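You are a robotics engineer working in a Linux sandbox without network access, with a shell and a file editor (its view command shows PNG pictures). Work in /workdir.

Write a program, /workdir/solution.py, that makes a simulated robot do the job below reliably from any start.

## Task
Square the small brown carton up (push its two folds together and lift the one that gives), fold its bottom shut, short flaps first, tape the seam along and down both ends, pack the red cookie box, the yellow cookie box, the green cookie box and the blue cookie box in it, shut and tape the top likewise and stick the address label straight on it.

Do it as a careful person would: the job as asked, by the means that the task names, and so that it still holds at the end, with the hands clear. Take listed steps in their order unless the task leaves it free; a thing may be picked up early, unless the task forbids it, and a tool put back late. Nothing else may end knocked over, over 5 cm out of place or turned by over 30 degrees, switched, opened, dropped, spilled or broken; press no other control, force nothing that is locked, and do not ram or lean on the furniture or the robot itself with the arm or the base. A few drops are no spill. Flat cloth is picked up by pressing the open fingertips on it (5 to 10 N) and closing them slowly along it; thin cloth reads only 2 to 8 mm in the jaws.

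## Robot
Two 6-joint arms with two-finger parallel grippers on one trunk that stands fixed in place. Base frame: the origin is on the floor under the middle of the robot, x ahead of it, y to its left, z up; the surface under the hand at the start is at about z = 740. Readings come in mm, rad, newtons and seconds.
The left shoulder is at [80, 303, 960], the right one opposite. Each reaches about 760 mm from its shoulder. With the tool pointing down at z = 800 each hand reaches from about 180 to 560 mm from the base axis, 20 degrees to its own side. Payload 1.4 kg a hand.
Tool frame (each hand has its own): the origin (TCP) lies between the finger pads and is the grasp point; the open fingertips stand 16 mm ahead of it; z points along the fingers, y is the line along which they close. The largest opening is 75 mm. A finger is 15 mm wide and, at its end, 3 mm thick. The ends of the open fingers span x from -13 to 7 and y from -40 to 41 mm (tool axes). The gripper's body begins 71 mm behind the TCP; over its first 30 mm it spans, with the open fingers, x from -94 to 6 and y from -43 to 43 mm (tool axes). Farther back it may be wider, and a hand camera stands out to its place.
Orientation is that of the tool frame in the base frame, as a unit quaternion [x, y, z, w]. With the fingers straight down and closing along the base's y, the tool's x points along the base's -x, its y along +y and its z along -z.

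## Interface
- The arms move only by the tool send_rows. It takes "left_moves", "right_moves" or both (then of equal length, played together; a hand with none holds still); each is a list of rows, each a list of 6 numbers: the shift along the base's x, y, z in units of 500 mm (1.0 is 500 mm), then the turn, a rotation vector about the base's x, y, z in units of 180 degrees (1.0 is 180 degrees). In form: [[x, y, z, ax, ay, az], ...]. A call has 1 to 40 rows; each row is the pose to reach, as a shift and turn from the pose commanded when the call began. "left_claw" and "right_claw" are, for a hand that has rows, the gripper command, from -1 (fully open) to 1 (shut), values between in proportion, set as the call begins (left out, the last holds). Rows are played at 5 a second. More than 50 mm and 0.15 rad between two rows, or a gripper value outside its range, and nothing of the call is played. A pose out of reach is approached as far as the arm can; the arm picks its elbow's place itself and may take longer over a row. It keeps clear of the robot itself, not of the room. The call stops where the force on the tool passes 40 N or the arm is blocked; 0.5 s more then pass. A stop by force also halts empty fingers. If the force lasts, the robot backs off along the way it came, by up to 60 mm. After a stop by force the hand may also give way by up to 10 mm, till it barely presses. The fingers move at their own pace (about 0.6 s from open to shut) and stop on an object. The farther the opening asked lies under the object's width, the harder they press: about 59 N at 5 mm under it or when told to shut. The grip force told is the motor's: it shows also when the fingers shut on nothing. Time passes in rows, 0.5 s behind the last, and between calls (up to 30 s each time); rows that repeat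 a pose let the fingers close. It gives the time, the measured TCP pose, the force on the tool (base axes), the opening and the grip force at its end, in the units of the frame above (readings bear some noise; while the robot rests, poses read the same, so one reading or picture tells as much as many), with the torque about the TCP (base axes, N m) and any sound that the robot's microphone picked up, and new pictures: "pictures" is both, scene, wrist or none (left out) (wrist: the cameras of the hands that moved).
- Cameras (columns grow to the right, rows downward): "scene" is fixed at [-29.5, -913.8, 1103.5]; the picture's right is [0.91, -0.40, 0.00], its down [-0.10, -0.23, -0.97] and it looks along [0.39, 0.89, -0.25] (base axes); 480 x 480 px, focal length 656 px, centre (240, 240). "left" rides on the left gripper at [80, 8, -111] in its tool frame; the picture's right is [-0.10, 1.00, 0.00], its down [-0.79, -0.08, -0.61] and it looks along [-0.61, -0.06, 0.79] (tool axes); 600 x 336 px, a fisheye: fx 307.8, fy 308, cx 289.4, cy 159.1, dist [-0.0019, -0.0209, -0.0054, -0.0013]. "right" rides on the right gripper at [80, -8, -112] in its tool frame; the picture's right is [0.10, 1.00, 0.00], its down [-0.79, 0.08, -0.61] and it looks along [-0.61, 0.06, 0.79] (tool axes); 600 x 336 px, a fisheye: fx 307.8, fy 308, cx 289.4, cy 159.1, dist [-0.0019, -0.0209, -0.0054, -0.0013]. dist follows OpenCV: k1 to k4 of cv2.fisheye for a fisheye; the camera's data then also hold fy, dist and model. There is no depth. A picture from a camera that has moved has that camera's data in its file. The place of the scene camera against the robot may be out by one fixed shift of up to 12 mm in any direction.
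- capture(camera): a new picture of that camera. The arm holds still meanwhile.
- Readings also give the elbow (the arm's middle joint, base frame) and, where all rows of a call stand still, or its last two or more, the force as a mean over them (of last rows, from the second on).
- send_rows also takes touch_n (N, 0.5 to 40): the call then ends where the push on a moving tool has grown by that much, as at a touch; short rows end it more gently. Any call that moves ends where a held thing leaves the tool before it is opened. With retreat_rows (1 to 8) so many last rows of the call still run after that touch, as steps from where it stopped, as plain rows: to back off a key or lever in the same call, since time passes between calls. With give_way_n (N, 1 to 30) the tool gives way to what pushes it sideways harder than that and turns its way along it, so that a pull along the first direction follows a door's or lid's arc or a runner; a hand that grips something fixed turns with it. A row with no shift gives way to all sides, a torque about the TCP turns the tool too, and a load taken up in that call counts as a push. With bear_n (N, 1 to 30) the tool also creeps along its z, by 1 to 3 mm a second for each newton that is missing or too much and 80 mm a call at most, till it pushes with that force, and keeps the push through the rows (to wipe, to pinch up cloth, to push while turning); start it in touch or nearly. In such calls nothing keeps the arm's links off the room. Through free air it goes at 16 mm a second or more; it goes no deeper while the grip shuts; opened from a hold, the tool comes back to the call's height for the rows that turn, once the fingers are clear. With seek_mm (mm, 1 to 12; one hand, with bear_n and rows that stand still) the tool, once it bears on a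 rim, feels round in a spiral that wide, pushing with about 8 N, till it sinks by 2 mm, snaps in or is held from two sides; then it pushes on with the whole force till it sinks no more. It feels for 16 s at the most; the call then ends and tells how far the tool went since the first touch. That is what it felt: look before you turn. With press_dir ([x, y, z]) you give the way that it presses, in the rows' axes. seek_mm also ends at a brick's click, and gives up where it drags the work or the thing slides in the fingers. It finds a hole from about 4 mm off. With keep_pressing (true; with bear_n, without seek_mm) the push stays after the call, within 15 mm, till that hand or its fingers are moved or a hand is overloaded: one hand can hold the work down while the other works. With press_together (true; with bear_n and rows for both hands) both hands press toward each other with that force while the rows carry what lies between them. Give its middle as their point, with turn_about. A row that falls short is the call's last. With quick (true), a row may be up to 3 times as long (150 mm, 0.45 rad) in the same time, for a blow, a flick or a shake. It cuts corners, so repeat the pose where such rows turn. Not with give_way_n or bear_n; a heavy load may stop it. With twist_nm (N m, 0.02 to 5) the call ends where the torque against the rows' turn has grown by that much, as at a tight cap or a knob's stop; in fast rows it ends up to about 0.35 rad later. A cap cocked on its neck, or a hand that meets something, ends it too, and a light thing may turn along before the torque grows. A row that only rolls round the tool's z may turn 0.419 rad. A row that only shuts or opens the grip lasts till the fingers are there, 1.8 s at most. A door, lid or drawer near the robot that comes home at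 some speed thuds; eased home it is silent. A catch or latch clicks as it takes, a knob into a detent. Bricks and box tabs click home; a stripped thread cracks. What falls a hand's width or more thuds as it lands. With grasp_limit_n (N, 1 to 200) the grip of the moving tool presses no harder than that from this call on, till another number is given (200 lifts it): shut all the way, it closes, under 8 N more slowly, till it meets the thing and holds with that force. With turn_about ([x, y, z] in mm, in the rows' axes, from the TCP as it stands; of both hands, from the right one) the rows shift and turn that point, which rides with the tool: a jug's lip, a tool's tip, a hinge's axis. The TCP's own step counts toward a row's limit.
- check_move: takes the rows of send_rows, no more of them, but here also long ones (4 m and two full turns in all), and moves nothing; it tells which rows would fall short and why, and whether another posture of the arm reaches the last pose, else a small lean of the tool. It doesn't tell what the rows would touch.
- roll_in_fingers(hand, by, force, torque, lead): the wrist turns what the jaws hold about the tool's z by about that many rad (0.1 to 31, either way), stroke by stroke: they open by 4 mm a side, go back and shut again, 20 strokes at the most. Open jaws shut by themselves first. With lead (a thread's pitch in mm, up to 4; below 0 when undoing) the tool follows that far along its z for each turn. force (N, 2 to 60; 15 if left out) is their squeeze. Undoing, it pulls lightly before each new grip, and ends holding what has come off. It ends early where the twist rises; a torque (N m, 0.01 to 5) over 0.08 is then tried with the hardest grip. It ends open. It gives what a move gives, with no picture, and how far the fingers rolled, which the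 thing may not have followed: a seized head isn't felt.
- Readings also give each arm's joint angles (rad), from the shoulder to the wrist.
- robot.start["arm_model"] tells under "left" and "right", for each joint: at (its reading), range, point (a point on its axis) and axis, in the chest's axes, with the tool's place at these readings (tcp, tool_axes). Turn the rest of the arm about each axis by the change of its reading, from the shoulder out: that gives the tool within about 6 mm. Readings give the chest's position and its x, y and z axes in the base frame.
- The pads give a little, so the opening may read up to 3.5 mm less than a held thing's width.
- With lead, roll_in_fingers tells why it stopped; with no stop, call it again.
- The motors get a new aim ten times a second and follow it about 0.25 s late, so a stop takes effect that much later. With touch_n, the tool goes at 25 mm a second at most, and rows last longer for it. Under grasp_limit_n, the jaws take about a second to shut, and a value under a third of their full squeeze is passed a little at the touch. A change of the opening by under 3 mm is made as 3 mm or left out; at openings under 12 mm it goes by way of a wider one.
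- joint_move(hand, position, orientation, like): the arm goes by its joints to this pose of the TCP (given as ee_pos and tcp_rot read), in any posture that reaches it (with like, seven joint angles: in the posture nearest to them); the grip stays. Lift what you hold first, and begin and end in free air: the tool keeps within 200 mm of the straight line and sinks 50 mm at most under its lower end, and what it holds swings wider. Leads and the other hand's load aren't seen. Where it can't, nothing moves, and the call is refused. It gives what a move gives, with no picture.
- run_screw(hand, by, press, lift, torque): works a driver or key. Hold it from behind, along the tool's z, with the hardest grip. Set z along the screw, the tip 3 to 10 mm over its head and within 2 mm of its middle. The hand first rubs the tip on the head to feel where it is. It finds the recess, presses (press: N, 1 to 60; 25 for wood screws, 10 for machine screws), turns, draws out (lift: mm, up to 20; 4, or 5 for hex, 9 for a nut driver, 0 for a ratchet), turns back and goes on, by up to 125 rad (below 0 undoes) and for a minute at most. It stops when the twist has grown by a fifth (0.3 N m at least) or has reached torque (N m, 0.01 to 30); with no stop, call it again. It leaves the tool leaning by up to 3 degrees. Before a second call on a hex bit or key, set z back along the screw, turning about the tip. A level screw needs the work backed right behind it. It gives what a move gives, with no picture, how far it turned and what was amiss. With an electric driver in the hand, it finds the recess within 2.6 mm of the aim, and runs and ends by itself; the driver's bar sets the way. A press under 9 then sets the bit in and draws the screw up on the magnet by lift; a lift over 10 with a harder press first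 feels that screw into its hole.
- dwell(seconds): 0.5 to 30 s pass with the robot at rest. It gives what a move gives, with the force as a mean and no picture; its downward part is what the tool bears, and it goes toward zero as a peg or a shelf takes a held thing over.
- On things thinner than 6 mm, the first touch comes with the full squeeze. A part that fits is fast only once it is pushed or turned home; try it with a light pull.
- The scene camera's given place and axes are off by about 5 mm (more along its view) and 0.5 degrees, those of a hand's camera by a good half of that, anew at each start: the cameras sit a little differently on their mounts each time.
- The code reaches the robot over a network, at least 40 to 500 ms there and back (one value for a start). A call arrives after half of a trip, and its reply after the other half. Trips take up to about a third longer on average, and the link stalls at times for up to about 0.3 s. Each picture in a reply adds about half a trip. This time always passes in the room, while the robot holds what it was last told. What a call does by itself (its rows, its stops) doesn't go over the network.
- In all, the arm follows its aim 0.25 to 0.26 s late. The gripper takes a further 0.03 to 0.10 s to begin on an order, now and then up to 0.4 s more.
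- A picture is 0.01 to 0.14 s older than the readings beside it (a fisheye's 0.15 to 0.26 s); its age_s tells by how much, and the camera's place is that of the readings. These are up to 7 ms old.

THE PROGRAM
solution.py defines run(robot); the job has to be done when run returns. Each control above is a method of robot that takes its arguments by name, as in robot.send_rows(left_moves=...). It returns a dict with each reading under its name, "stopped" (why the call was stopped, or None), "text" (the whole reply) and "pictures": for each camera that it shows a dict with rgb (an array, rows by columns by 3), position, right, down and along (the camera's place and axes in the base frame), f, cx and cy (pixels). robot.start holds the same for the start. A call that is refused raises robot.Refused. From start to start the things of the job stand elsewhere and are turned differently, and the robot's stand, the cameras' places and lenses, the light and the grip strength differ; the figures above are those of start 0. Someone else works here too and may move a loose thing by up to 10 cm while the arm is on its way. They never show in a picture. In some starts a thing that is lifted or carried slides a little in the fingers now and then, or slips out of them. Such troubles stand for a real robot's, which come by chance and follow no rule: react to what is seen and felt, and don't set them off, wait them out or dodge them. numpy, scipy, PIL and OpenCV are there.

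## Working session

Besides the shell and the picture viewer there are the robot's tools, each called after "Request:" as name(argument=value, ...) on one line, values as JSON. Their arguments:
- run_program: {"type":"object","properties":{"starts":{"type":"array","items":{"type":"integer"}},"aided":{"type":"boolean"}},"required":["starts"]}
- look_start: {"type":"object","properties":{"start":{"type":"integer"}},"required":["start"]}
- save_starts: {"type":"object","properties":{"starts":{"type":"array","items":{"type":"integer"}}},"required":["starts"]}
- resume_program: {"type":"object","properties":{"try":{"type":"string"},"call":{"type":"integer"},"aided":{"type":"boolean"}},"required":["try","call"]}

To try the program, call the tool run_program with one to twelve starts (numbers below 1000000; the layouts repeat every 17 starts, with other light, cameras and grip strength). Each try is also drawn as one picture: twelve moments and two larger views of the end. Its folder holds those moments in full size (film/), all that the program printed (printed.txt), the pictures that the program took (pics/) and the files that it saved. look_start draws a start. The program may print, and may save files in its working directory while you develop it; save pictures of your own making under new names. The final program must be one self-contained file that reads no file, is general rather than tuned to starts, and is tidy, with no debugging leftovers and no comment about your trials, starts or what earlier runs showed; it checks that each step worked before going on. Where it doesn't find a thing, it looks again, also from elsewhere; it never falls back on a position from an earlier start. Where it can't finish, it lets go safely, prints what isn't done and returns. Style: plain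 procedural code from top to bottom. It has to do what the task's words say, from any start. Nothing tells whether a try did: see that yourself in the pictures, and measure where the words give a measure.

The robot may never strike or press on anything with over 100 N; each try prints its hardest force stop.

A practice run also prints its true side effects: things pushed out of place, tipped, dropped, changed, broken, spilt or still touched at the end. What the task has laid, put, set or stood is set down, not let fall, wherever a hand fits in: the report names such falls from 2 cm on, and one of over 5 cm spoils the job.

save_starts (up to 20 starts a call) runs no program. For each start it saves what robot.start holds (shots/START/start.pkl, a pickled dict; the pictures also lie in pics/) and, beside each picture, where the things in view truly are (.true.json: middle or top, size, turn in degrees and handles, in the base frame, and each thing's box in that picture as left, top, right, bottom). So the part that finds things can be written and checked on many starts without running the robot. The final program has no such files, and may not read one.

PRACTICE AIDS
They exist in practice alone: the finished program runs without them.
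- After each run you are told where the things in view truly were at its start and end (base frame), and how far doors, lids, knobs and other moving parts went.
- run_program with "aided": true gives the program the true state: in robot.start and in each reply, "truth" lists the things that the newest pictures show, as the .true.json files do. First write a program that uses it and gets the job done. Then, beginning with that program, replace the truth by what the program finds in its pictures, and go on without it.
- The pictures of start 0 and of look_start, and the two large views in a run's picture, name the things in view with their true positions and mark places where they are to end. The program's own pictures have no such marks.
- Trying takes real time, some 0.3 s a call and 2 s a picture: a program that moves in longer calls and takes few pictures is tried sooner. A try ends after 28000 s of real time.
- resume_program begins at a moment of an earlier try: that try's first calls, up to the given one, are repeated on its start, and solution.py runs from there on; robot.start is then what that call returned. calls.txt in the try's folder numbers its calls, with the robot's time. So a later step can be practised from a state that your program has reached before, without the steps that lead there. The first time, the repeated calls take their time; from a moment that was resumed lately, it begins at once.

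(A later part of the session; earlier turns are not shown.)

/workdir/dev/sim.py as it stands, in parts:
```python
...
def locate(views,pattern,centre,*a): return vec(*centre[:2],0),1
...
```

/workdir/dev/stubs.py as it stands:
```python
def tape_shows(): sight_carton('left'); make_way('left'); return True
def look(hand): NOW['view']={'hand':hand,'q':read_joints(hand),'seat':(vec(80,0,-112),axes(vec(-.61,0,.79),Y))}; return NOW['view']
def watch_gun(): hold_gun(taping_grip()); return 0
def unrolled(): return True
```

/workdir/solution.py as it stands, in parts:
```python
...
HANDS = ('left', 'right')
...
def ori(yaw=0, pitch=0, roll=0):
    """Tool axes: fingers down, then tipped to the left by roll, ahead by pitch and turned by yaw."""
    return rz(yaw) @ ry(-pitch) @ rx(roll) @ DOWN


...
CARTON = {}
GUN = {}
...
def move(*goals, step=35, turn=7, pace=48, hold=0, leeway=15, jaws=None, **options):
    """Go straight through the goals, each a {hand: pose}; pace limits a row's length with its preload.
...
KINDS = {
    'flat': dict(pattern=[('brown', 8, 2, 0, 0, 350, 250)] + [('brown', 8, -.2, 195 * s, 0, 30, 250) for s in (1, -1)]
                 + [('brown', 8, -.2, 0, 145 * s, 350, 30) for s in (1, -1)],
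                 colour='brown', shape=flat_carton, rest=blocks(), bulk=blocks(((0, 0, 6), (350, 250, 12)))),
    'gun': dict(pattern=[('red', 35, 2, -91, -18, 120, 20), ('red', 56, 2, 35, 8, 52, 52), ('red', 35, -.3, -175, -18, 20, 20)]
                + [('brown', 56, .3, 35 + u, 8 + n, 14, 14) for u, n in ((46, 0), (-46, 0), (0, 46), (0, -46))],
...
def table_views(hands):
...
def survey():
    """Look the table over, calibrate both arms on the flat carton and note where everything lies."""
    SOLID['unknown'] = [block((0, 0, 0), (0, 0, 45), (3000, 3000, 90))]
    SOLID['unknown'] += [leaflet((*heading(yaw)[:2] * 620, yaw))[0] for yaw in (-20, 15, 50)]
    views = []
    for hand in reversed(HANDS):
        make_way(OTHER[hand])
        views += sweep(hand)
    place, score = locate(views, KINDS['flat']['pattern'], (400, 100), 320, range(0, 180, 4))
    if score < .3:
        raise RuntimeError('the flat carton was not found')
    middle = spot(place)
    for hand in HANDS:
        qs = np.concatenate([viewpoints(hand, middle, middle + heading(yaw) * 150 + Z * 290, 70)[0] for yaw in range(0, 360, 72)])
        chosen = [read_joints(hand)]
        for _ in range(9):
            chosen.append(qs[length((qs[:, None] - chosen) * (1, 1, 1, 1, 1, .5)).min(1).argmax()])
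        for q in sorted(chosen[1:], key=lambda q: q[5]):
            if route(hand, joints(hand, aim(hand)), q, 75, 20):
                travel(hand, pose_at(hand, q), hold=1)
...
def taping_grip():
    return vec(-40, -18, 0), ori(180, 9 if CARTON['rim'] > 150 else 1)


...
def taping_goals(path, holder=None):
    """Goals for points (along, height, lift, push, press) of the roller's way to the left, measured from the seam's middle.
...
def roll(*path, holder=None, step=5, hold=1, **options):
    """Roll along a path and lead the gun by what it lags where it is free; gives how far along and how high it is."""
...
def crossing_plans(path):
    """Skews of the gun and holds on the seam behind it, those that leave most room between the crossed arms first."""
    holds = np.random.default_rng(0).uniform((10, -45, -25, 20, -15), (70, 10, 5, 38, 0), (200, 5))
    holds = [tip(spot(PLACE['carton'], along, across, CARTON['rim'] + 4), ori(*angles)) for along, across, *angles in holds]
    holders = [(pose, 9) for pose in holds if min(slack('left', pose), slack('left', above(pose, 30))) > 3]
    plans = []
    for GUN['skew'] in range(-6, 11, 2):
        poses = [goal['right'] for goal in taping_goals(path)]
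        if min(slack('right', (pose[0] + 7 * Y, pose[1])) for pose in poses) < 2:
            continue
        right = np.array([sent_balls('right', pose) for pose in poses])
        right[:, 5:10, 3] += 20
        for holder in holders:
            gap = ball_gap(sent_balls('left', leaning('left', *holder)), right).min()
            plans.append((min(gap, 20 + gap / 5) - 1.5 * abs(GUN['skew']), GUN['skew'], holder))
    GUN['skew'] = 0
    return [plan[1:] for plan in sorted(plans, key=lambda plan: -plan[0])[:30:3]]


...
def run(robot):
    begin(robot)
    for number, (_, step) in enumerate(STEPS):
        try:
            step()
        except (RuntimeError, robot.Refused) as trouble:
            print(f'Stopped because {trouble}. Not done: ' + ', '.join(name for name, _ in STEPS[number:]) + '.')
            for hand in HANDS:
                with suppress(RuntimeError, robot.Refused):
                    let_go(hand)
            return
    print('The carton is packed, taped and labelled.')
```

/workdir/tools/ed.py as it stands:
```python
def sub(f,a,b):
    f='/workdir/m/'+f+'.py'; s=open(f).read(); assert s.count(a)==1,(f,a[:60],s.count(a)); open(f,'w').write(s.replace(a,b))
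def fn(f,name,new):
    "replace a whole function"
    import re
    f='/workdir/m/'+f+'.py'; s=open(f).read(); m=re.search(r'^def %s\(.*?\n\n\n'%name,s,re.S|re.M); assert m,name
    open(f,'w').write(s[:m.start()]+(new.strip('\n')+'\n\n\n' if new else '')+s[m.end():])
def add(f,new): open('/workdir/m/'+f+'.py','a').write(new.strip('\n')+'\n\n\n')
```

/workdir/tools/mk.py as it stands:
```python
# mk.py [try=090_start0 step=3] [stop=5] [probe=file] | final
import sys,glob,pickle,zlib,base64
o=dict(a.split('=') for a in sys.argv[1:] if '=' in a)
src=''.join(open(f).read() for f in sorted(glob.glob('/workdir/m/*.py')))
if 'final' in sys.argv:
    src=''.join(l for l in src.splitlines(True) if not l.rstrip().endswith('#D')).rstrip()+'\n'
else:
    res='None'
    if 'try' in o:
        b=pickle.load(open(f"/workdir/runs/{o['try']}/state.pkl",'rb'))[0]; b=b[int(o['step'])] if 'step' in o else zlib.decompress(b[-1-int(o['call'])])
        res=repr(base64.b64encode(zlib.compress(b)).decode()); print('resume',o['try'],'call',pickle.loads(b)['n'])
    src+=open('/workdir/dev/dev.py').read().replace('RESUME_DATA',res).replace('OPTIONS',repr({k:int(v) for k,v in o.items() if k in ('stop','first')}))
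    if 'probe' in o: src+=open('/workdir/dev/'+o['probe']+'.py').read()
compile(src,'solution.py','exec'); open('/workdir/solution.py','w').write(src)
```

View /workdir/view/a.png

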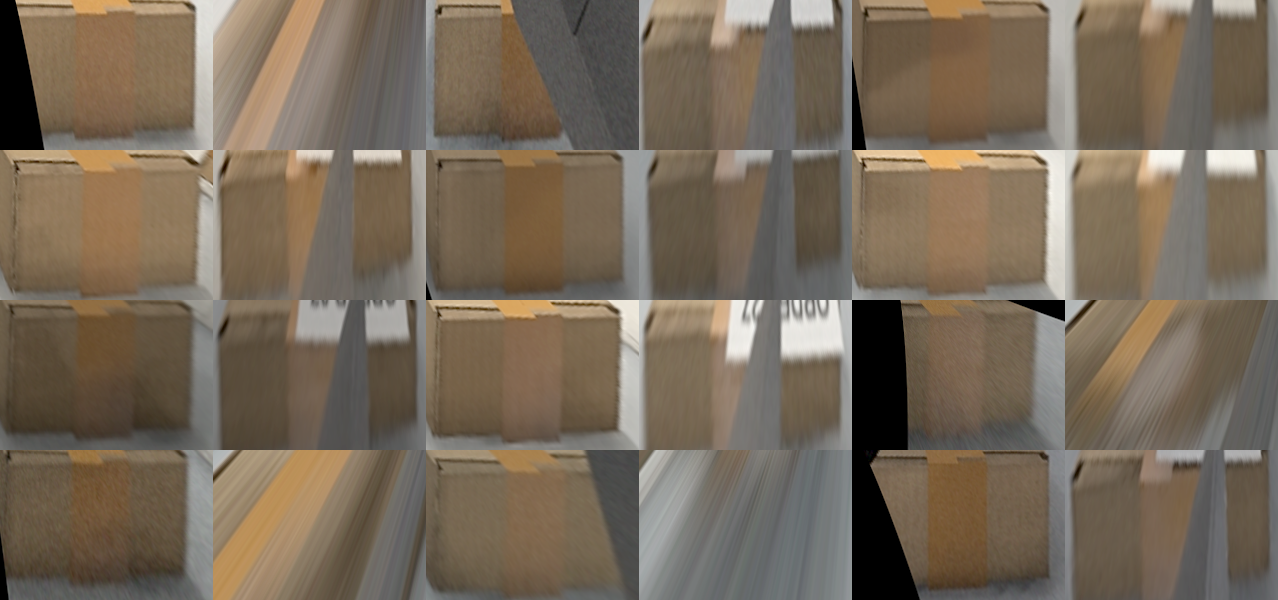

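```bash
cd /workdir && cat > /tmp/e.py <<'EOF'
exec(open('tools/ed.py').read())
sub('i_tape', "ori(180, 9 if CARTON['rim'] > 150 else 1)", "ori(180, 10.5 if CARTON['rim'] > 150 else 1.5)")
sub('i_tape', '''    GUN['skew'] = 0
    roll((135, 45, 55, 0, 0), (-130, 55, 60, 0, 0), step=25, hold=0)
''', '''    move(*taping_goals([(135, 45, 55, 0, 0)]), step=25)
    GUN['skew'] = 0
    roll((-130, 55, 60, 0, 0), step=25, hold=0)
''')
sub('d_find', '''    place, score = locate(views, KINDS['flat']['pattern'], (400, 100), 320, range(0, 180, 4))
    if score < .3:
        raise RuntimeError('the flat carton was not found')
''', '''    for radius in (320, 640):
        place, score = locate(views, KINDS['flat']['pattern'], (400, 100), radius, range(0, 180, 4))
        if score > .3:
            break
        views += table_views(HANDS)
    else:
        raise RuntimeError('the flat carton was not found')
''')
sub('z_run', "except (RuntimeError, robot.Refused) as trouble:", "except Exception as trouble:")
EOF
python3 /tmp/e.py && python3 dev/sim.py "[5,1,6]" "[13,10]" && python3 tools/mk.py final && cp solution.py src/final_149.py && python3 -m pyflakes solution.py 2>&1 | head; wc -l solution.py; grep -n -E "#D|log\(|truth|state\(" solution.py | head
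```

```text
5.13 FAIL 12 a pose lies out of the right arm's reach ['roll_tape', 'end_tape'] n320 20s | roll_tape l J4=-1; roll r J3=0; travel_both* r gun=0; turn_over r gun=0; REACH right [427.3 218. 976.6] [69.3 82.5 19.8 -14.7 165.4 -54.1]
5.10 ok n367 34s | travel_both* r gun=0; turn_over r gun=0
1.13 ok n359 28s | turn_over r gun=1
1.10 ok n377 28s | roll r J3=-2
6.13 ok n377 34s | leave_flap r J6=0
6.10 ok n369 36s | turn_over r label=-5; make_way* r label=0
python3.13: No module named pyflakes
2068 solution.py
493:# Hue, half its range and least saturation, in the plane of log(red / green) and log(green / blue).
551:    tint = -np.diff(np.log(rgb + 4), axis=2)
553:    light = np.log(rgb.mean(2) + 4)
```

```bash
cd /workdir && sed -i 's/\[(135, 45, 55, 0, 0)\]/[(131, 34, 58, 0, 0)]/' m/i_tape.py && python3 dev/sim.py "[5,1]" "[13]" && python3 tools/mk.py final && cp solution.py src/final_149.py && (nohup python3 dev/sim.py "[0,1,3,4,5,6,7,8,9,10,11,12,13,14,15,16]" "range(16,26)" > /tmp/sim149.txt 2>&1 &)
```

```text
5.13 FAIL 12 a pose lies out of the right arm's reach ['roll_tape', 'end_tape'] n320 22s | roll_tape l J4=-1; roll r J3=0; travel_both* r gun=0; turn_over r gun=0; REACH right [427.3 218. 976.6] [69.3 82.5 19.8 -14.7 165.4 -54.1]
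1.13 ok n359 31s | turn_over r gun=1
```

Request:
run_program(starts=[130,131,132,133,134,136,137,139,140,141,142,143])

```text
start 130: the program ran to its end; ended at 1428 s after 678 calls; force stops 0; side effects: none; picture: runs/149_start130/film.png
truly, at the start (base frame, mm): small brown carton middle [397.0, 79.0, 741.0], turned -77.0 degrees; red cookie box middle [505.0, 313.0, 759.0], turned -27.0 degrees; small brown carton inside top [354.0, 68.0, 818.0], turned -77.0 degrees; yellow cookie box middle [397.0, 313.0, 759.0], turned -122.0 degrees; green cookie box middle [615.0, 229.0, 759.0], turned -90.0 degrees; blue cookie box middle [529.0, 465.0, 759.0], turned -179.0 degrees; address label middle [426.0, -418.0, 815.0], turned -104.0 degrees; label feeder middle [451.0, -424.0, 777.0], turned -104.0 degrees; red tape gun middle [476.0, -254.0, 769.0], turned 0.0 degrees; small brown carton right bottom flap middle [356.0, -111.0, 744.0], turned to -0.0 degrees (shut 90.0, open 0.0); small brown carton back bottom flap middle [346.0, -87.0, 750.0], turned to 0.0 degrees (shut 90.0, open 0.0); small brown carton right wall middle [438.0, -92.0, 744.0], turned to 2.0 degrees (shut 90.0, open 0.0); small brown carton back wall middle [432.0, -67.0, 750.0], turned to 178.0 degrees (shut 90.0, open 0.0)
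truly, at the end (base frame, mm): small brown carton middle [487.0, -18.0, 791.0], turned -88.0 degrees; small brown carton inside top [411.0, -21.0, 747.0], turned -88.0 degrees; address label middle [383.0, -27.0, 843.0], turned 1.0 degrees; small brown carton right top flap middle [412.0, -87.0, 838.0], turned to 90.0 degrees (shut 90.0, open 0.0); small brown carton left top flap middle [410.0, 41.0, 838.0], turned to 90.0 degrees (shut 90.0, open 0.0); small brown carton back top flap middle [373.0, -27.0, 841.0], turned to 90.3 degrees (shut 90.0, open 0.0); small brown carton right wall middle [415.0, -125.0, 791.0], turned to 88.0 degrees (shut 90.0, open 0.0); small brown carton left wall middle [407.0, 78.0, 791.0], turned to 88.0 degrees (shut 90.0, open 0.0); small brown carton front top flap middle [449.0, -19.0, 841.0], turned to 89.8 degrees (shut 90.0, open 0.0)
truly, parts that move: small brown carton right bottom flap turns from 90 (shut) to 0 (open) degrees: -0 at the start, -0 to 151.1 on the way, 89.7 at the end; small brown carton back bottom flap turns from 90 (shut) to 0 (open) degrees: 0 at the start, -8.3 to 90.3 on the way, 90 at the end; small brown carton right wall turns from 90 (shut) to 0 (open) degrees: 2 at the start, 2 to 92.4 on the way, 88 at the end; small brown carton back wall turns from 90 (shut) to 0 (open) degrees: 178 at the start, 45 to 178 on the way, 92 at the end; small brown carton right top flap turns from 90 (shut) to 0 (open) degrees: -0 at the start, -0.7 to 134.3 on the way, 90 at the end; small brown carton back top flap turns from 90 (shut) to 0 (open) degrees: 0 at the start, -0.1 to 90.3 on the way, 90.3 at the end; small brown carton front bottom flap turns from 90 (shut) to 0 (open) degrees: 0 at the start,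 0 to 90.3 on the way, 90 at the end; small brown carton left bottom flap turns from 90 (shut) to 0 (open) degrees: 0 at the start, -0.5 to 152.2 on the way, 89.7 at the end
The carton is packed, taped and labelled.

start 131: the program ran to its end; ended at 1148 s after 577 calls; force stops 0; side effects: none; picture: runs/149_start131/film.png
truly, at the start (base frame, mm): red cookie box middle [352.0, 433.0, 759.0], turned -135.0 degrees; small brown carton inside top [435.0, 97.0, 818.0], turned -109.0 degrees; yellow cookie box middle [339.0, 313.0, 759.0], turned -168.0 degrees; green cookie box middle [564.0, 278.0, 759.0], turned 126.0 degrees; blue cookie box middle [532.0, 473.0, 759.0], turned -77.0 degrees; address label middle [574.0, -381.0, 815.0], turned -87.0 degrees; small brown carton back bottom flap middle [345.0, -31.0, 750.0], turned to 0.0 degrees (shut 90.0, open 0.0); small brown carton right bottom flap middle [340.0, -56.0, 744.0], turned to -0.0 degrees (shut 90.0, open 0.0); small brown carton back wall middle [428.0, -60.0, 750.0], turned to 178.0 degrees (shut 90.0, open 0.0); small brown carton right wall middle [419.0, -84.0, 744.0], turned to 2.0 degrees (shut 90.0, open 0.0); small brown carton front bottom flap middle [394.0, 111.0, 741.0], turned to 0.0 degrees (shut 90.0, open 0.0); small brown carton left bottom flap middle [406.0, 133.0, 748.0], turned to 0.0 degrees (shut 90.0, open 0.0); small brown carton back top flap middle [511.0, -89.0, 750.0], turned to 0.0 degrees (shut 90.0, open 0.0); small brown carton right top flap middle [499.0, -111.0, 744.0], turned to -0.0 degrees (shut 90.0, open 0.0); small brown carton left wall middle [485.0, 106.0, 748.0], turned to 2.0 degrees (shut 90.0, open 0.0); small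 brown carton front top flap middle [560.0, 53.0, 741.0], turned to 0.0 degrees (shut 90.0, open 0.0)
truly, at the end (base frame, mm): small brown carton middle [480.0, -13.0, 791.0], turned -88.0 degrees; address label middle [372.0, -13.0, 843.0], turned 2.0 degrees; small brown carton right top flap middle [405.0, -83.0, 838.0], turned to 90.0 degrees (shut 90.0, open 0.0); small brown carton back top flap middle [365.0, -23.0, 841.0], turned to 90.3 degrees (shut 90.0, open 0.0); small brown carton left top flap middle [402.0, 45.0, 838.0], turned to 90.0 degrees (shut 90.0, open 0.0); small brown carton right wall middle [407.0, -120.0, 791.0], turned to 88.1 degrees (shut 90.0, open 0.0); small brown carton front top flap middle [442.0, -15.0, 841.0], turned to 89.8 degrees (shut 90.0, open 0.0)
truly, parts that move: small brown carton back bottom flap turns from 90 (shut) to 0 (open) degrees: 0 at the start, -7.6 to 90.3 on the way, 90 at the end; small brown carton right bottom flap turns from 90 (shut) to 0 (open) degrees: -0 at the start, -0 to 151.3 on the way, 89.7 at the end; small brown carton back wall turns from 90 (shut) to 0 (open) degrees: 178 at the start, 45 to 178 on the way, 91.9 at the end; small brown carton right wall turns from 90 (shut) to 0 (open) degrees: 2 at the start, 2 to 135 on the way, 88.1 at the end; small brown carton front bottom flap turns from 90 (shut) to 0 (open) degrees: 0 at the start, 0 to 90.3 on the way, 90 at the end; small brown carton left bottom flap turns from 90 (shut) to 0 (open) degrees: 0 at the start, -0.2 to 152.4 on the way, 89.7 at the end; small brown carton back top flap turns from 90 (shut) to 0 (open) degrees: 0 at the start, -0.7 to 90.3 on the way, 90.3 at the end; small brown carton right top flap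 turns from 90 (shut) to 0 (open) degrees: -0 at the start, -1.4 to 134.4 on the way, 90 at the end
The carton is packed, taped and labelled.

start 132: the program ran to its end; ended at 1155 s after 575 calls; force stops 0; side effects: none; picture: runs/149_start132/film.png
truly, at the start (base frame, mm): small brown carton middle [306.0, 25.0, 741.0], turned -93.0 degrees; red cookie box middle [293.0, 355.0, 759.0], turned -42.0 degrees; small brown carton inside top [261.0, 28.0, 818.0], turned -93.0 degrees; yellow cookie box middle [232.0, 238.0, 759.0], turned 28.0 degrees; green cookie box middle [424.0, 297.0, 759.0], turned 36.0 degrees; blue cookie box middle [438.0, 177.0, 759.0], turned 68.0 degrees; address label middle [369.0, -458.0, 815.0], turned -93.0 degrees; small brown carton back wall middle [299.0, -124.0, 750.0], turned to 178.0 degrees (shut 90.0, open 0.0); small brown carton back bottom flap middle [211.0, -120.0, 750.0], turned to 0.0 degrees (shut 90.0, open 0.0); small brown carton front bottom flap middle [218.0, 30.0, 741.0], turned to 0.0 degrees (shut 90.0, open 0.0); small brown carton left wall middle [307.0, 51.0, 748.0], turned to 2.0 degrees (shut 90.0, open 0.0); small brown carton left bottom flap middle [223.0, 55.0, 748.0], turned to 0.0 degrees (shut 90.0, open 0.0); small brown carton back top flap middle [387.0, -128.0, 750.0], turned to 0.0 degrees (shut 90.0, open 0.0); small brown carton front top flap middle [394.0, 21.0, 741.0], turned to 0.0 degrees (shut 90.0, open 0.0); small brown carton left top flap middle [392.0, 47.0, 748.0], turned to 0.0 degrees (shut 90.0, open 0.0); red tape gun middle [298.0, -331.0, 769.0], turned 7.0 degrees
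truly, at the end (base frame, mm): small brown carton middle [483.0, -19.0, 791.0], turned -89.0 degrees; address label middle [374.0, -17.0, 843.0], turned 0.0 degrees; small brown carton right top flap middle [406.0, -86.0, 838.0], turned to 90.0 degrees (shut 90.0, open 0.0); small brown carton left top flap middle [406.0, 41.0, 838.0], turned to 90.0 degrees (shut 90.0, open 0.0); small brown carton back top flap middle [368.0, -25.0, 841.0], turned to 90.3 degrees (shut 90.0, open 0.0); small brown carton left wall middle [405.0, 79.0, 791.0], turned to 88.1 degrees (shut 90.0, open 0.0); small brown carton right wall middle [407.0, -124.0, 791.0], turned to 88.1 degrees (shut 90.0, open 0.0); small brown carton front top flap middle [445.0, -19.0, 841.0], turned to 90.2 degrees (shut 90.0, open 0.0); red tape gun middle [300.0, -326.0, 769.0], turned 9.0 degrees
truly, parts that move: small brown carton back wall turns from 90 (shut) to 0 (open) degrees: 178 at the start, 45 to 178 on the way, 91.9 at the end; small brown carton back bottom flap turns from 90 (shut) to 0 (open) degrees: 0 at the start, -7.3 to 90.1 on the way, 90 at the end; small brown carton front bottom flap turns from 90 (shut) to 0 (open) degrees: 0 at the start, 0 to 90.3 on the way, 90 at the end; small brown carton left wall turns from 90 (shut) to 0 (open) degrees: 2 at the start, 2 to 135 on the way, 88.1 at the end; small brown carton left bottom flap turns from 90 (shut) to 0 (open) degrees: 0 at the start, -0.5 to 151.7 on the way, 89.7 at the end; small brown carton back top flap turns from 90 (shut) to 0 (open) degrees: 0 at the start, -1.5 to 90.3 on the way, 90.3 at the end; small brown carton front top flap turns from 90 (shut) to 0 (open) degrees: 0 at the start, -6.5 to 90.2 on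 the way, 90.2 at the end; small brown carton left top flap turns from 90 (shut) to 0 (open) degrees: 0 at the start, 0 to 134.4 on the way, 90 at the end
The carton is packed, taped and labelled.

start 133: the program ran to its end; ended at 1507 s after 635 calls; force stops 0; side effects: none; picture: runs/149_start133/film.png
truly, at the start (base frame, mm): small brown carton middle [303.0, 102.0, 741.0], turned -80.0 degrees; red cookie box middle [392.0, 401.0, 759.0], turned -68.0 degrees; small brown carton inside top [259.0, 95.0, 818.0], turned -80.0 degrees; yellow cookie box middle [355.0, 281.0, 759.0], turned 131.0 degrees; green cookie box middle [587.0, 376.0, 759.0], turned -38.0 degrees; blue cookie box middle [521.0, 235.0, 759.0], turned 35.0 degrees; address label middle [485.0, -397.0, 815.0], turned -76.0 degrees; small brown carton back bottom flap middle [241.0, -60.0, 750.0], turned to 0.0 degrees (shut 90.0, open 0.0); small brown carton back wall middle [328.0, -46.0, 750.0], turned to 178.0 degrees (shut 90.0, open 0.0); small brown carton front bottom flap middle [217.0, 87.0, 741.0], turned to 0.0 degrees (shut 90.0, open 0.0); small brown carton left bottom flap middle [216.0, 113.0, 748.0], turned to 0.0 degrees (shut 90.0, open 0.0); small brown carton left wall middle [299.0, 127.0, 748.0], turned to 2.0 degrees (shut 90.0, open 0.0); small brown carton back top flap middle [415.0, -31.0, 750.0], turned to 0.0 degrees (shut 90.0, open 0.0); small brown carton front top flap middle [390.0, 117.0, 741.0], turned to 0.0 degrees (shut 90.0, open 0.0); small brown carton left top flap middle [382.0, 141.0, 748.0], turned to 0.0 degrees (shut 90.0, open 0.0); red tape gun middle [470.0, -227.0, 769.0], turned 16.0 degrees
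truly, at the end (base frame, mm): small brown carton middle [486.0, -12.0, 791.0], turned -85.0 degrees; address label middle [281.0, -55.0, 942.0], turned 114.0 degrees; small brown carton back top flap middle [371.0, -26.0, 841.0], turned to 90.3 degrees (shut 90.0, open 0.0); small brown carton back wall middle [333.0, -29.0, 791.0], turned to 92.0 degrees (shut 90.0, open 0.0); small brown carton right top flap middle [413.0, -84.0, 838.0], turned to 90.0 degrees (shut 90.0, open 0.0); small brown carton left top flap middle [405.0, 43.0, 838.0], turned to 90.0 degrees (shut 90.0, open 0.0); small brown carton front top flap middle [448.0, -15.0, 841.0], turned to 89.9 degrees (shut 90.0, open 0.0); small brown carton right wall middle [418.0, -122.0, 791.0], turned to 88.0 degrees (shut 90.0, open 0.0); small brown carton left wall middle [401.0, 81.0, 791.0], turned to 88.0 degrees (shut 90.0, open 0.0); red tape gun middle [359.0, -279.0, 769.0], turned 75.0 degrees
truly, parts that move: small brown carton back bottom flap turns from 90 (shut) to 0 (open) degrees: 0 at the start, -8.6 to 90.1 on the way, 90 at the end; small brown carton back wall turns from 90 (shut) to 0 (open) degrees: 178 at the start, 45 to 178 on the way, 92 at the end; small brown carton front bottom flap turns from 90 (shut) to 0 (open) degrees: 0 at the start, 0 to 90.3 on the way, 90 at the end; small brown carton left bottom flap turns from 90 (shut) to 0 (open) degrees: 0 at the start, 0 to 152.1 on the way, 89.7 at the end; small brown carton left wall turns from 90 (shut) to 0 (open) degrees: 2 at the start, 2 to 135 on the way, 88 at the end; small brown carton back top flap turns from 90 (shut) to 0 (open) degrees: 0 at the start, -1.2 to 90.3 on the way, 90.3 at the end; small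 brown carton front top flap turns from 90 (shut) to 0 (open) degrees: 0 at the start, -5.6 to 90 on the way, 89.9 at the end; small brown carton left top flap turns from 90 (shut) to 0 (open) degrees: 0 at the start, 0 to 134.4 on the way, 90 at the end
Stopped because the label was not found. Not done: sticking the label on, putting the tape gun back.

start 134: the program ran to its end; ended at 1125 s after 552 calls; force stops 0; side effects: none; picture: runs/149_start134/film.png
truly, at the start (base frame, mm): red cookie box middle [353.0, 408.0, 759.0], turned 174.0 degrees; small brown carton inside top [568.0, 25.0, 818.0], turned 178.0 degrees; yellow cookie box middle [440.0, 176.0, 759.0], turned 9.0 degrees; green cookie box middle [467.0, 403.0, 759.0], turned 161.0 degrees; blue cookie box middle [617.0, 220.0, 759.0], turned 152.0 degrees; address label middle [573.0, -374.0, 815.0], turned -85.0 degrees; small brown carton right top flap middle [388.0, -97.0, 744.0], turned to -0.0 degrees (shut 90.0, open 0.0); small brown carton back top flap middle [413.0, -101.0, 750.0], turned to 0.0 degrees (shut 90.0, open 0.0); small brown carton right wall middle [391.0, -12.0, 744.0], turned to 2.0 degrees (shut 90.0, open 0.0); small brown carton back wall middle [416.0, -13.0, 750.0], turned to 178.0 degrees (shut 90.0, open 0.0); small brown carton right bottom flap middle [395.0, 72.0, 744.0], turned to -0.0 degrees (shut 90.0, open 0.0); small brown carton back bottom flap middle [420.0, 74.0, 750.0], turned to 0.0 degrees (shut 90.0, open 0.0); red tape gun middle [486.0, -257.0, 769.0], turned 15.0 degrees; small brown carton front top flap middle [562.0, -107.0, 741.0], turned to 0.0 degrees (shut 90.0, open 0.0); small brown carton front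 bottom flap middle [570.0, 68.0, 741.0], turned to 0.0 degrees (shut 90.0, open 0.0); small brown carton left top flap middle [588.0, -105.0, 748.0], turned to 0.0 degrees (shut 90.0, open 0.0)
truly, at the end (base frame, mm): small brown carton middle [485.0, -12.0, 791.0], turned -89.0 degrees; address label middle [376.0, -13.0, 843.0], turned 5.0 degrees; small brown carton right top flap middle [409.0, -80.0, 838.0], turned to 90.0 degrees (shut 90.0, open 0.0); small brown carton back top flap middle [371.0, -20.0, 841.0], turned to 90.3 degrees (shut 90.0, open 0.0); small brown carton left top flap middle [409.0, 47.0, 838.0], turned to 90.0 degrees (shut 90.0, open 0.0); small brown carton right wall middle [412.0, -118.0, 791.0], turned to 87.9 degrees (shut 90.0, open 0.0); small brown carton front top flap middle [447.0, -13.0, 841.0], turned to 90.2 degrees (shut 90.0, open 0.0); small brown carton left wall middle [406.0, 85.0, 791.0], turned to 87.9 degrees (shut 90.0, open 0.0); red tape gun middle [474.0, -254.0, 769.0], turned 20.0 degrees
truly, parts that move: small brown carton right top flap turns from 90 (shut) to 0 (open) degrees: -0 at the start, -0.9 to 134.1 on the way, 90 at the end; small brown carton back top flap turns from 90 (shut) to 0 (open) degrees: 0 at the start, 0 to 90.3 on the way, 90.3 at the end; small brown carton right wall turns from 90 (shut) to 0 (open) degrees: 2 at the start, 2 to 92.5 on the way, 87.9 at the end; small brown carton back wall turns from 90 (shut) to 0 (open) degrees: 178 at the start, 45 to 178 on the way, 92.1 at the end; small brown carton right bottom flap turns from 90 (shut) to 0 (open) degrees: -0 at the start, -0.1 to 151.2 on the way, 89.7 at the end; small brown carton back bottom flap turns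 from 90 (shut) to 0 (open) degrees: 0 at the start, -7.9 to 90.3 on the way, 90 at the end; small brown carton front top flap turns from 90 (shut) to 0 (open) degrees: 0 at the start, -3.7 to 90.2 on the way, 90.2 at the end; small brown carton front bottom flap turns from 90 (shut) to 0 (open) degrees: 0 at the start, 0 to 90.3 on the way, 90 at the end
The carton is packed, taped and labelled.

start 136: the program ran to its end; ended at 1088 s after 549 calls; force stops 0; side effects: none; picture: runs/149_start136/film.png
truly, at the start (base frame, mm): red cookie box middle [305.0, 311.0, 759.0], turned -77.0 degrees; small brown carton inside top [306.0, 91.0, 818.0], turned -99.0 degrees; yellow cookie box middle [413.0, 426.0, 759.0], turned -144.0 degrees; green cookie box middle [437.0, 292.0, 759.0], turned -54.0 degrees; blue cookie box middle [534.0, 454.0, 759.0], turned 179.0 degrees; address label middle [371.0, -434.0, 815.0], turned -90.0 degrees; small brown carton back bottom flap middle [239.0, -50.0, 750.0], turned to 0.0 degrees (shut 90.0, open 0.0); small brown carton front bottom flap middle [263.0, 98.0, 741.0], turned to 0.0 degrees (shut 90.0, open 0.0); small brown carton left bottom flap middle [271.0, 122.0, 748.0], turned to 0.0 degrees (shut 90.0, open 0.0); small brown carton back wall middle [326.0, -64.0, 750.0], turned to 178.0 degrees (shut 90.0, open 0.0); small brown carton left wall middle [354.0, 109.0, 748.0], turned to 2.0 degrees (shut 90.0, open 0.0); small brown carton back top flap middle [413.0, -78.0, 750.0], turned to 0.0 degrees (shut 90.0, open 0.0); small brown carton front top flap middle [437.0, 70.0, 741.0], turned to 0.0 degrees (shut 90.0, open 0.0); small brown carton left top flap middle [437.0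, 95.0, 748.0], turned to 0.0 degrees (shut 90.0, open 0.0); red tape gun middle [445.0, -260.0, 769.0], turned 20.0 degrees; carton leaflet middle [651.0, 85.0, 873.0], turned -93.0 degrees
truly, at the end (base frame, mm): small brown carton middle [486.0, -19.0, 791.0], turned -89.0 degrees; address label middle [377.0, -23.0, 843.0], turned 1.0 degrees; small brown carton right top flap middle [409.0, -86.0, 838.0], turned to 90.0 degrees (shut 90.0, open 0.0); small brown carton left top flap middle [410.0, 42.0, 838.0], turned to 90.0 degrees (shut 90.0, open 0.0); small brown carton back top flap middle [371.0, -25.0, 841.0], turned to 90.3 degrees (shut 90.0, open 0.0)
truly, parts that move: small brown carton back bottom flap turns from 90 (shut) to 0 (open) degrees: 0 at the start, -7.8 to 90.3 on the way, 90 at the end; small brown carton front bottom flap turns from 90 (shut) to 0 (open) degrees: 0 at the start, 0 to 90.3 on the way, 90 at the end; small brown carton left bottom flap turns from 90 (shut) to 0 (open) degrees: 0 at the start, -1 to 152 on the way, 89.7 at the end; small brown carton back wall turns from 90 (shut) to 0 (open) degrees: 178 at the start, 45 to 178 on the way, 91.9 at the end; small brown carton left wall turns from 90 (shut) to 0 (open) degrees: 2 at the start, 2 to 135 on the way, 88.1 at the end; small brown carton back top flap turns from 90 (shut) to 0 (open) degrees: 0 at the start, -0.1 to 90.3 on the way, 90.3 at the end; small brown carton front top flap turns from 90 (shut) to 0 (open) degrees: 0 at the start, -7.3 to 90.2 on the way, 90.1 at the end; small brown carton left top flap turns from 90 (shut) to 0 (open) degrees: 0 at the start, -0.3 to 134.4 on the way, 90 at the end
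The carton is packed, taped and labelled.

start 137: the program ran to its end; ended at 1100 s after 549 calls; force stops 0; side effects: none; picture: runs/149_start137/film.png
truly, at the start (base frame, mm): small brown carton middle [412.0, 87.0, 741.0], turned -90.0 degrees; red cookie box middle [355.0, 397.0, 759.0], turned 170.0 degrees; small brown carton inside top [368.0, 88.0, 818.0], turned -90.0 degrees; yellow cookie box middle [361.0, 302.0, 759.0], turned 106.0 degrees; green cookie box middle [568.0, 343.0, 759.0], turned 70.0 degrees; blue cookie box middle [588.0, 241.0, 759.0], turned -162.0 degrees; address label middle [493.0, -393.0, 815.0], turned -90.0 degrees; small brown carton back bottom flap middle [323.0, -62.0, 750.0], turned to 0.0 degrees (shut 90.0, open 0.0); small brown carton right bottom flap middle [326.0, -87.0, 744.0], turned to -0.0 degrees (shut 90.0, open 0.0); small brown carton back wall middle [411.0, -63.0, 750.0], turned to 178.0 degrees (shut 90.0, open 0.0); small brown carton right wall middle [411.0, -88.0, 744.0], turned to 2.0 degrees (shut 90.0, open 0.0); small brown carton front bottom flap middle [324.0, 88.0, 741.0], turned to 0.0 degrees (shut 90.0, open 0.0); small brown carton left bottom flap middle [328.0, 113.0, 748.0], turned to 0.0 degrees (shut 90.0, open 0.0); small brown carton left wall middle [412.0, 112.0, 748.0], turned to 2.0 degrees (shut 90.0, open 0.0); small brown carton left top flap middle [497.0, 112.0, 748.0], turned to 0.0 degrees (shut 90.0, open 0.0); small brown carton back top flap middle [499.0, -63.0, 750.0], turned to 0.0 degrees (shut 90.0, open 0.0)
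truly, at the end (base frame, mm): small brown carton middle [479.0, -19.0, 791.0], turned -90.0 degrees; address label middle [371.0, -19.0, 843.0], turned 0.0 degrees; small brown carton right top flap middle [401.0, -85.0, 838.0], turned to 90.0 degrees (shut 90.0, open 0.0); small brown carton left top flap middle [403.0, 42.0, 838.0], turned to 90.0 degrees (shut 90.0, open 0.0); small brown carton back top flap middle [364.0, -24.0, 841.0], turned to 90.3 degrees (shut 90.0, open 0.0); small brown carton right wall middle [403.0, -123.0, 791.0], turned to 88.1 degrees (shut 90.0, open 0.0); small brown carton front top flap middle [441.0, -19.0, 841.0], turned to 89.9 degrees (shut 90.0, open 0.0); small brown carton left wall middle [402.0, 80.0, 791.0], turned to 88.1 degrees (shut 90.0, open 0.0); red tape gun middle [412.0, -270.0, 769.0], turned 10.0 degrees
truly, parts that move: small brown carton back bottom flap turns from 90 (shut) to 0 (open) degrees: 0 at the start, -7.2 to 90.1 on the way, 90 at the end; small brown carton right bottom flap turns from 90 (shut) to 0 (open) degrees: -0 at the start, -0 to 151.1 on the way, 89.7 at the end; small brown carton back wall turns from 90 (shut) to 0 (open) degrees: 178 at the start, 45 to 178 on the way, 91.9 at the end; small brown carton right wall turns from 90 (shut) to 0 (open) degrees: 2 at the start, 2 to 135 on the way, 88.1 at the end; small brown carton front bottom flap turns from 90 (shut) to 0 (open) degrees: 0 at the start, 0 to 90.3 on the way, 90 at the end; small brown carton left bottom flap turns from 90 (shut) to 0 (open) degrees: 0 at the start, 0 to 151.7 on the way, 89.7 at the end; small brown carton left wall turns from 90 (shut) to 0 (open) degrees: 2 at the start, 2 to 135 on the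 way, 88.1 at the end; small brown carton left top flap turns from 90 (shut) to 0 (open) degrees: 0 at the start, 0 to 134.4 on the way, 90 at the end
The carton is packed, taped and labelled.

start 139: the program ran to its end; ended at 1210 s after 563 calls; force stops 0; side effects: none; picture: runs/149_start139/film.png
truly, at the start (base frame, mm): small brown carton middle [326.0, 75.0, 741.0], turned -86.0 degrees; red cookie box middle [322.0, 368.0, 759.0], turned -81.0 degrees; small brown carton inside top [281.0, 72.0, 818.0], turned -86.0 degrees; yellow cookie box middle [338.0, 258.0, 759.0], turned -169.0 degrees; green cookie box middle [434.0, 375.0, 759.0], turned -43.0 degrees; blue cookie box middle [499.0, 221.0, 759.0], turned -153.0 degrees; address label middle [442.0, -398.0, 815.0], turned -86.0 degrees; small brown carton back bottom flap middle [248.0, -80.0, 750.0], turned to 0.0 degrees (shut 90.0, open 0.0); small brown carton back wall middle [336.0, -74.0, 750.0], turned to 178.0 degrees (shut 90.0, open 0.0); small brown carton front bottom flap middle [238.0, 69.0, 741.0], turned to 0.0 degrees (shut 90.0, open 0.0); small brown carton left bottom flap middle [240.0, 95.0, 748.0], turned to 0.0 degrees (shut 90.0, open 0.0); small brown carton back top flap middle [423.0, -69.0, 750.0], turned to 0.0 degrees (shut 90.0, open 0.0); small brown carton left wall middle [324.0, 100.0, 748.0], turned to 2.0 degrees (shut 90.0, open 0.0); small brown carton left top flap middle [409.0, 106.0, 748.0], turned to 0.0 degrees (shut 90.0, open 0.0); small brown carton front top flap middle [414.0, 81.0, 741.0], turned to 0.0 degrees (shut 90.0, open 0.0); red tape gun middle [358.0, -280.0, 769.0], turned 14.0 degrees
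truly, at the end (base frame, mm): small brown carton middle [485.0, -17.0, 791.0], turned -86.0 degrees; address label middle [376.0, -24.0, 843.0], turned 4.0 degrees; small brown carton right top flap middle [412.0, -88.0, 838.0], turned to 90.0 degrees (shut 90.0, open 0.0); small brown carton back top flap middle [370.0, -30.0, 841.0], turned to 90.3 degrees (shut 90.0, open 0.0); small brown carton right wall middle [415.0, -126.0, 791.0], turned to 88.1 degrees (shut 90.0, open 0.0); red tape gun middle [381.0, -279.0, 769.0], turned 23.0 degrees; small brown carton left top flap middle [405.0, 39.0, 838.0], turned to 90.0 degrees (shut 90.0, open 0.0); small brown carton front top flap middle [447.0, -20.0, 841.0], turned to 89.9 degrees (shut 90.0, open 0.0)
truly, parts that move: small brown carton back bottom flap turns from 90 (shut) to 0 (open) degrees: 0 at the start, -5.9 to 90.3 on the way, 90 at the end; small brown carton back wall turns from 90 (shut) to 0 (open) degrees: 178 at the start, 45 to 178 on the way, 91.9 at the end; small brown carton front bottom flap turns from 90 (shut) to 0 (open) degrees: 0 at the start, 0 to 90.3 on the way, 90 at the end; small brown carton left bottom flap turns from 90 (shut) to 0 (open) degrees: 0 at the start, -0.7 to 152.2 on the way, 89.7 at the end; small brown carton back top flap turns from 90 (shut) to 0 (open) degrees: 0 at the start, -0.1 to 90.3 on the way, 90.3 at the end; small brown carton left wall turns from 90 (shut) to 0 (open) degrees: 2 at the start, 2 to 135 on the way, 88.1 at the end; small brown carton left top flap turns from 90 (shut) to 0 (open) degrees: 0 at the start, -0.2 to 134.3 on the way, 90 at the end; small brown carton front top flap turns from 90 (shut) to 0 (open) degrees: 0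 at the start, -6.5 to 90 on the way, 89.9 at the end
The carton is packed, taped and labelled.

start 140: the program ran to its end; ended at 1263 s after 608 calls; force stops 0; side effects: none; picture: runs/149_start140/film.png
truly, at the start (base frame, mm): small brown carton middle [456.0, 30.0, 741.0], turned -101.0 degrees; red cookie box middle [437.0, 376.0, 759.0], turned -102.0 degrees; small brown carton inside top [412.0, 39.0, 818.0], turned -101.0 degrees; yellow cookie box middle [543.0, 223.0, 759.0], turned 1.0 degrees; green cookie box middle [688.0, 219.0, 759.0], turned 95.0 degrees; blue cookie box middle [632.0, -95.0, 759.0], turned -161.0 degrees; address label middle [447.0, -472.0, 815.0], turned -91.0 degrees; label feeder middle [473.0, -472.0, 777.0], turned -91.0 degrees; small brown carton left bottom flap middle [378.0, 71.0, 748.0], turned to 0.0 degrees (shut 90.0, open 0.0); small brown carton front bottom flap middle [370.0, 47.0, 741.0], turned to 0.0 degrees (shut 90.0, open 0.0); small brown carton left wall middle [461.0, 55.0, 748.0], turned to 2.0 degrees (shut 90.0, open 0.0); red tape gun middle [425.0, -311.0, 769.0], turned 6.0 degrees; small brown carton left top flap middle [544.0, 38.0, 748.0], turned to 0.0 degrees (shut 90.0, open 0.0); small brown carton front top flap middle [542.0, 13.0, 741.0], turned to 0.0 degrees (shut 90.0, open 0.0); small brown carton back bottom flap middle [340.0, -100.0, 750.0], turned to 0.0 degrees (shut 90.0, open 0.0); small brown carton back wall middle [427.0, -117.0, 750.0], turned to 178.0 degrees (shut 90.0, open 0.0)
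truly, at the end (base frame, mm): small brown carton middle [487.0, -21.0, 791.0], turned -87.0 degrees; address label middle [381.0, -30.0, 843.0], turned 2.0 degrees; small brown carton right top flap middle [412.0, -91.0, 838.0], turned to 90.0 degrees (shut 90.0, open 0.0); small brown carton left top flap middle [408.0, 36.0, 838.0], turned to 90.0 degrees (shut 90.0, open 0.0); small brown carton back top flap middle [372.0, -32.0, 841.0], turned to 90.3 degrees (shut 90.0, open 0.0); small brown carton right wall middle [415.0, -129.0, 791.0], turned to 88.0 degrees (shut 90.0, open 0.0); small brown carton front top flap middle [449.0, -23.0, 841.0], turned to 90.0 degrees (shut 90.0, open 0.0); small brown carton left wall middle [405.0, 74.0, 791.0], turned to 88.0 degrees (shut 90.0, open 0.0); red tape gun middle [419.0, -310.0, 769.0], turned 7.0 degrees
truly, parts that move: small brown carton left bottom flap turns from 90 (shut) to 0 (open) degrees: 0 at the start, 0 to 152.1 on the way, 89.7 at the end; small brown carton front bottom flap turns from 90 (shut) to 0 (open) degrees: 0 at the start, 0 to 90.3 on the way, 90 at the end; small brown carton left wall turns from 90 (shut) to 0 (open) degrees: 2 at the start, 2 to 135 on the way, 88 at the end; small brown carton left top flap turns from 90 (shut) to 0 (open) degrees: 0 at the start, 0 to 134.4 on the way, 90 at the end; small brown carton front top flap turns from 90 (shut) to 0 (open) degrees: 0 at the start, -6 to 90 on the way, 90 at the end; small brown carton back bottom flap turns from 90 (shut) to 0 (open) degrees: 0 at the start, -7.1 to 90.1 on the way, 90 at the end; small brown carton back wall turns from 90 (shut) to 0 (open) degrees: 178 at the start, 45 to 178 on the way, 92 at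 the end; small brown carton right wall turns from 90 (shut) to 0 (open) degrees: 2 at the start, 2 to 92.4 on the way, 88 at the end
The carton is packed, taped and labelled.

start 141: the program ran to its end; ended at 1208 s after 562 calls; force stops 0; side effects: none; picture: runs/149_start141/film.png
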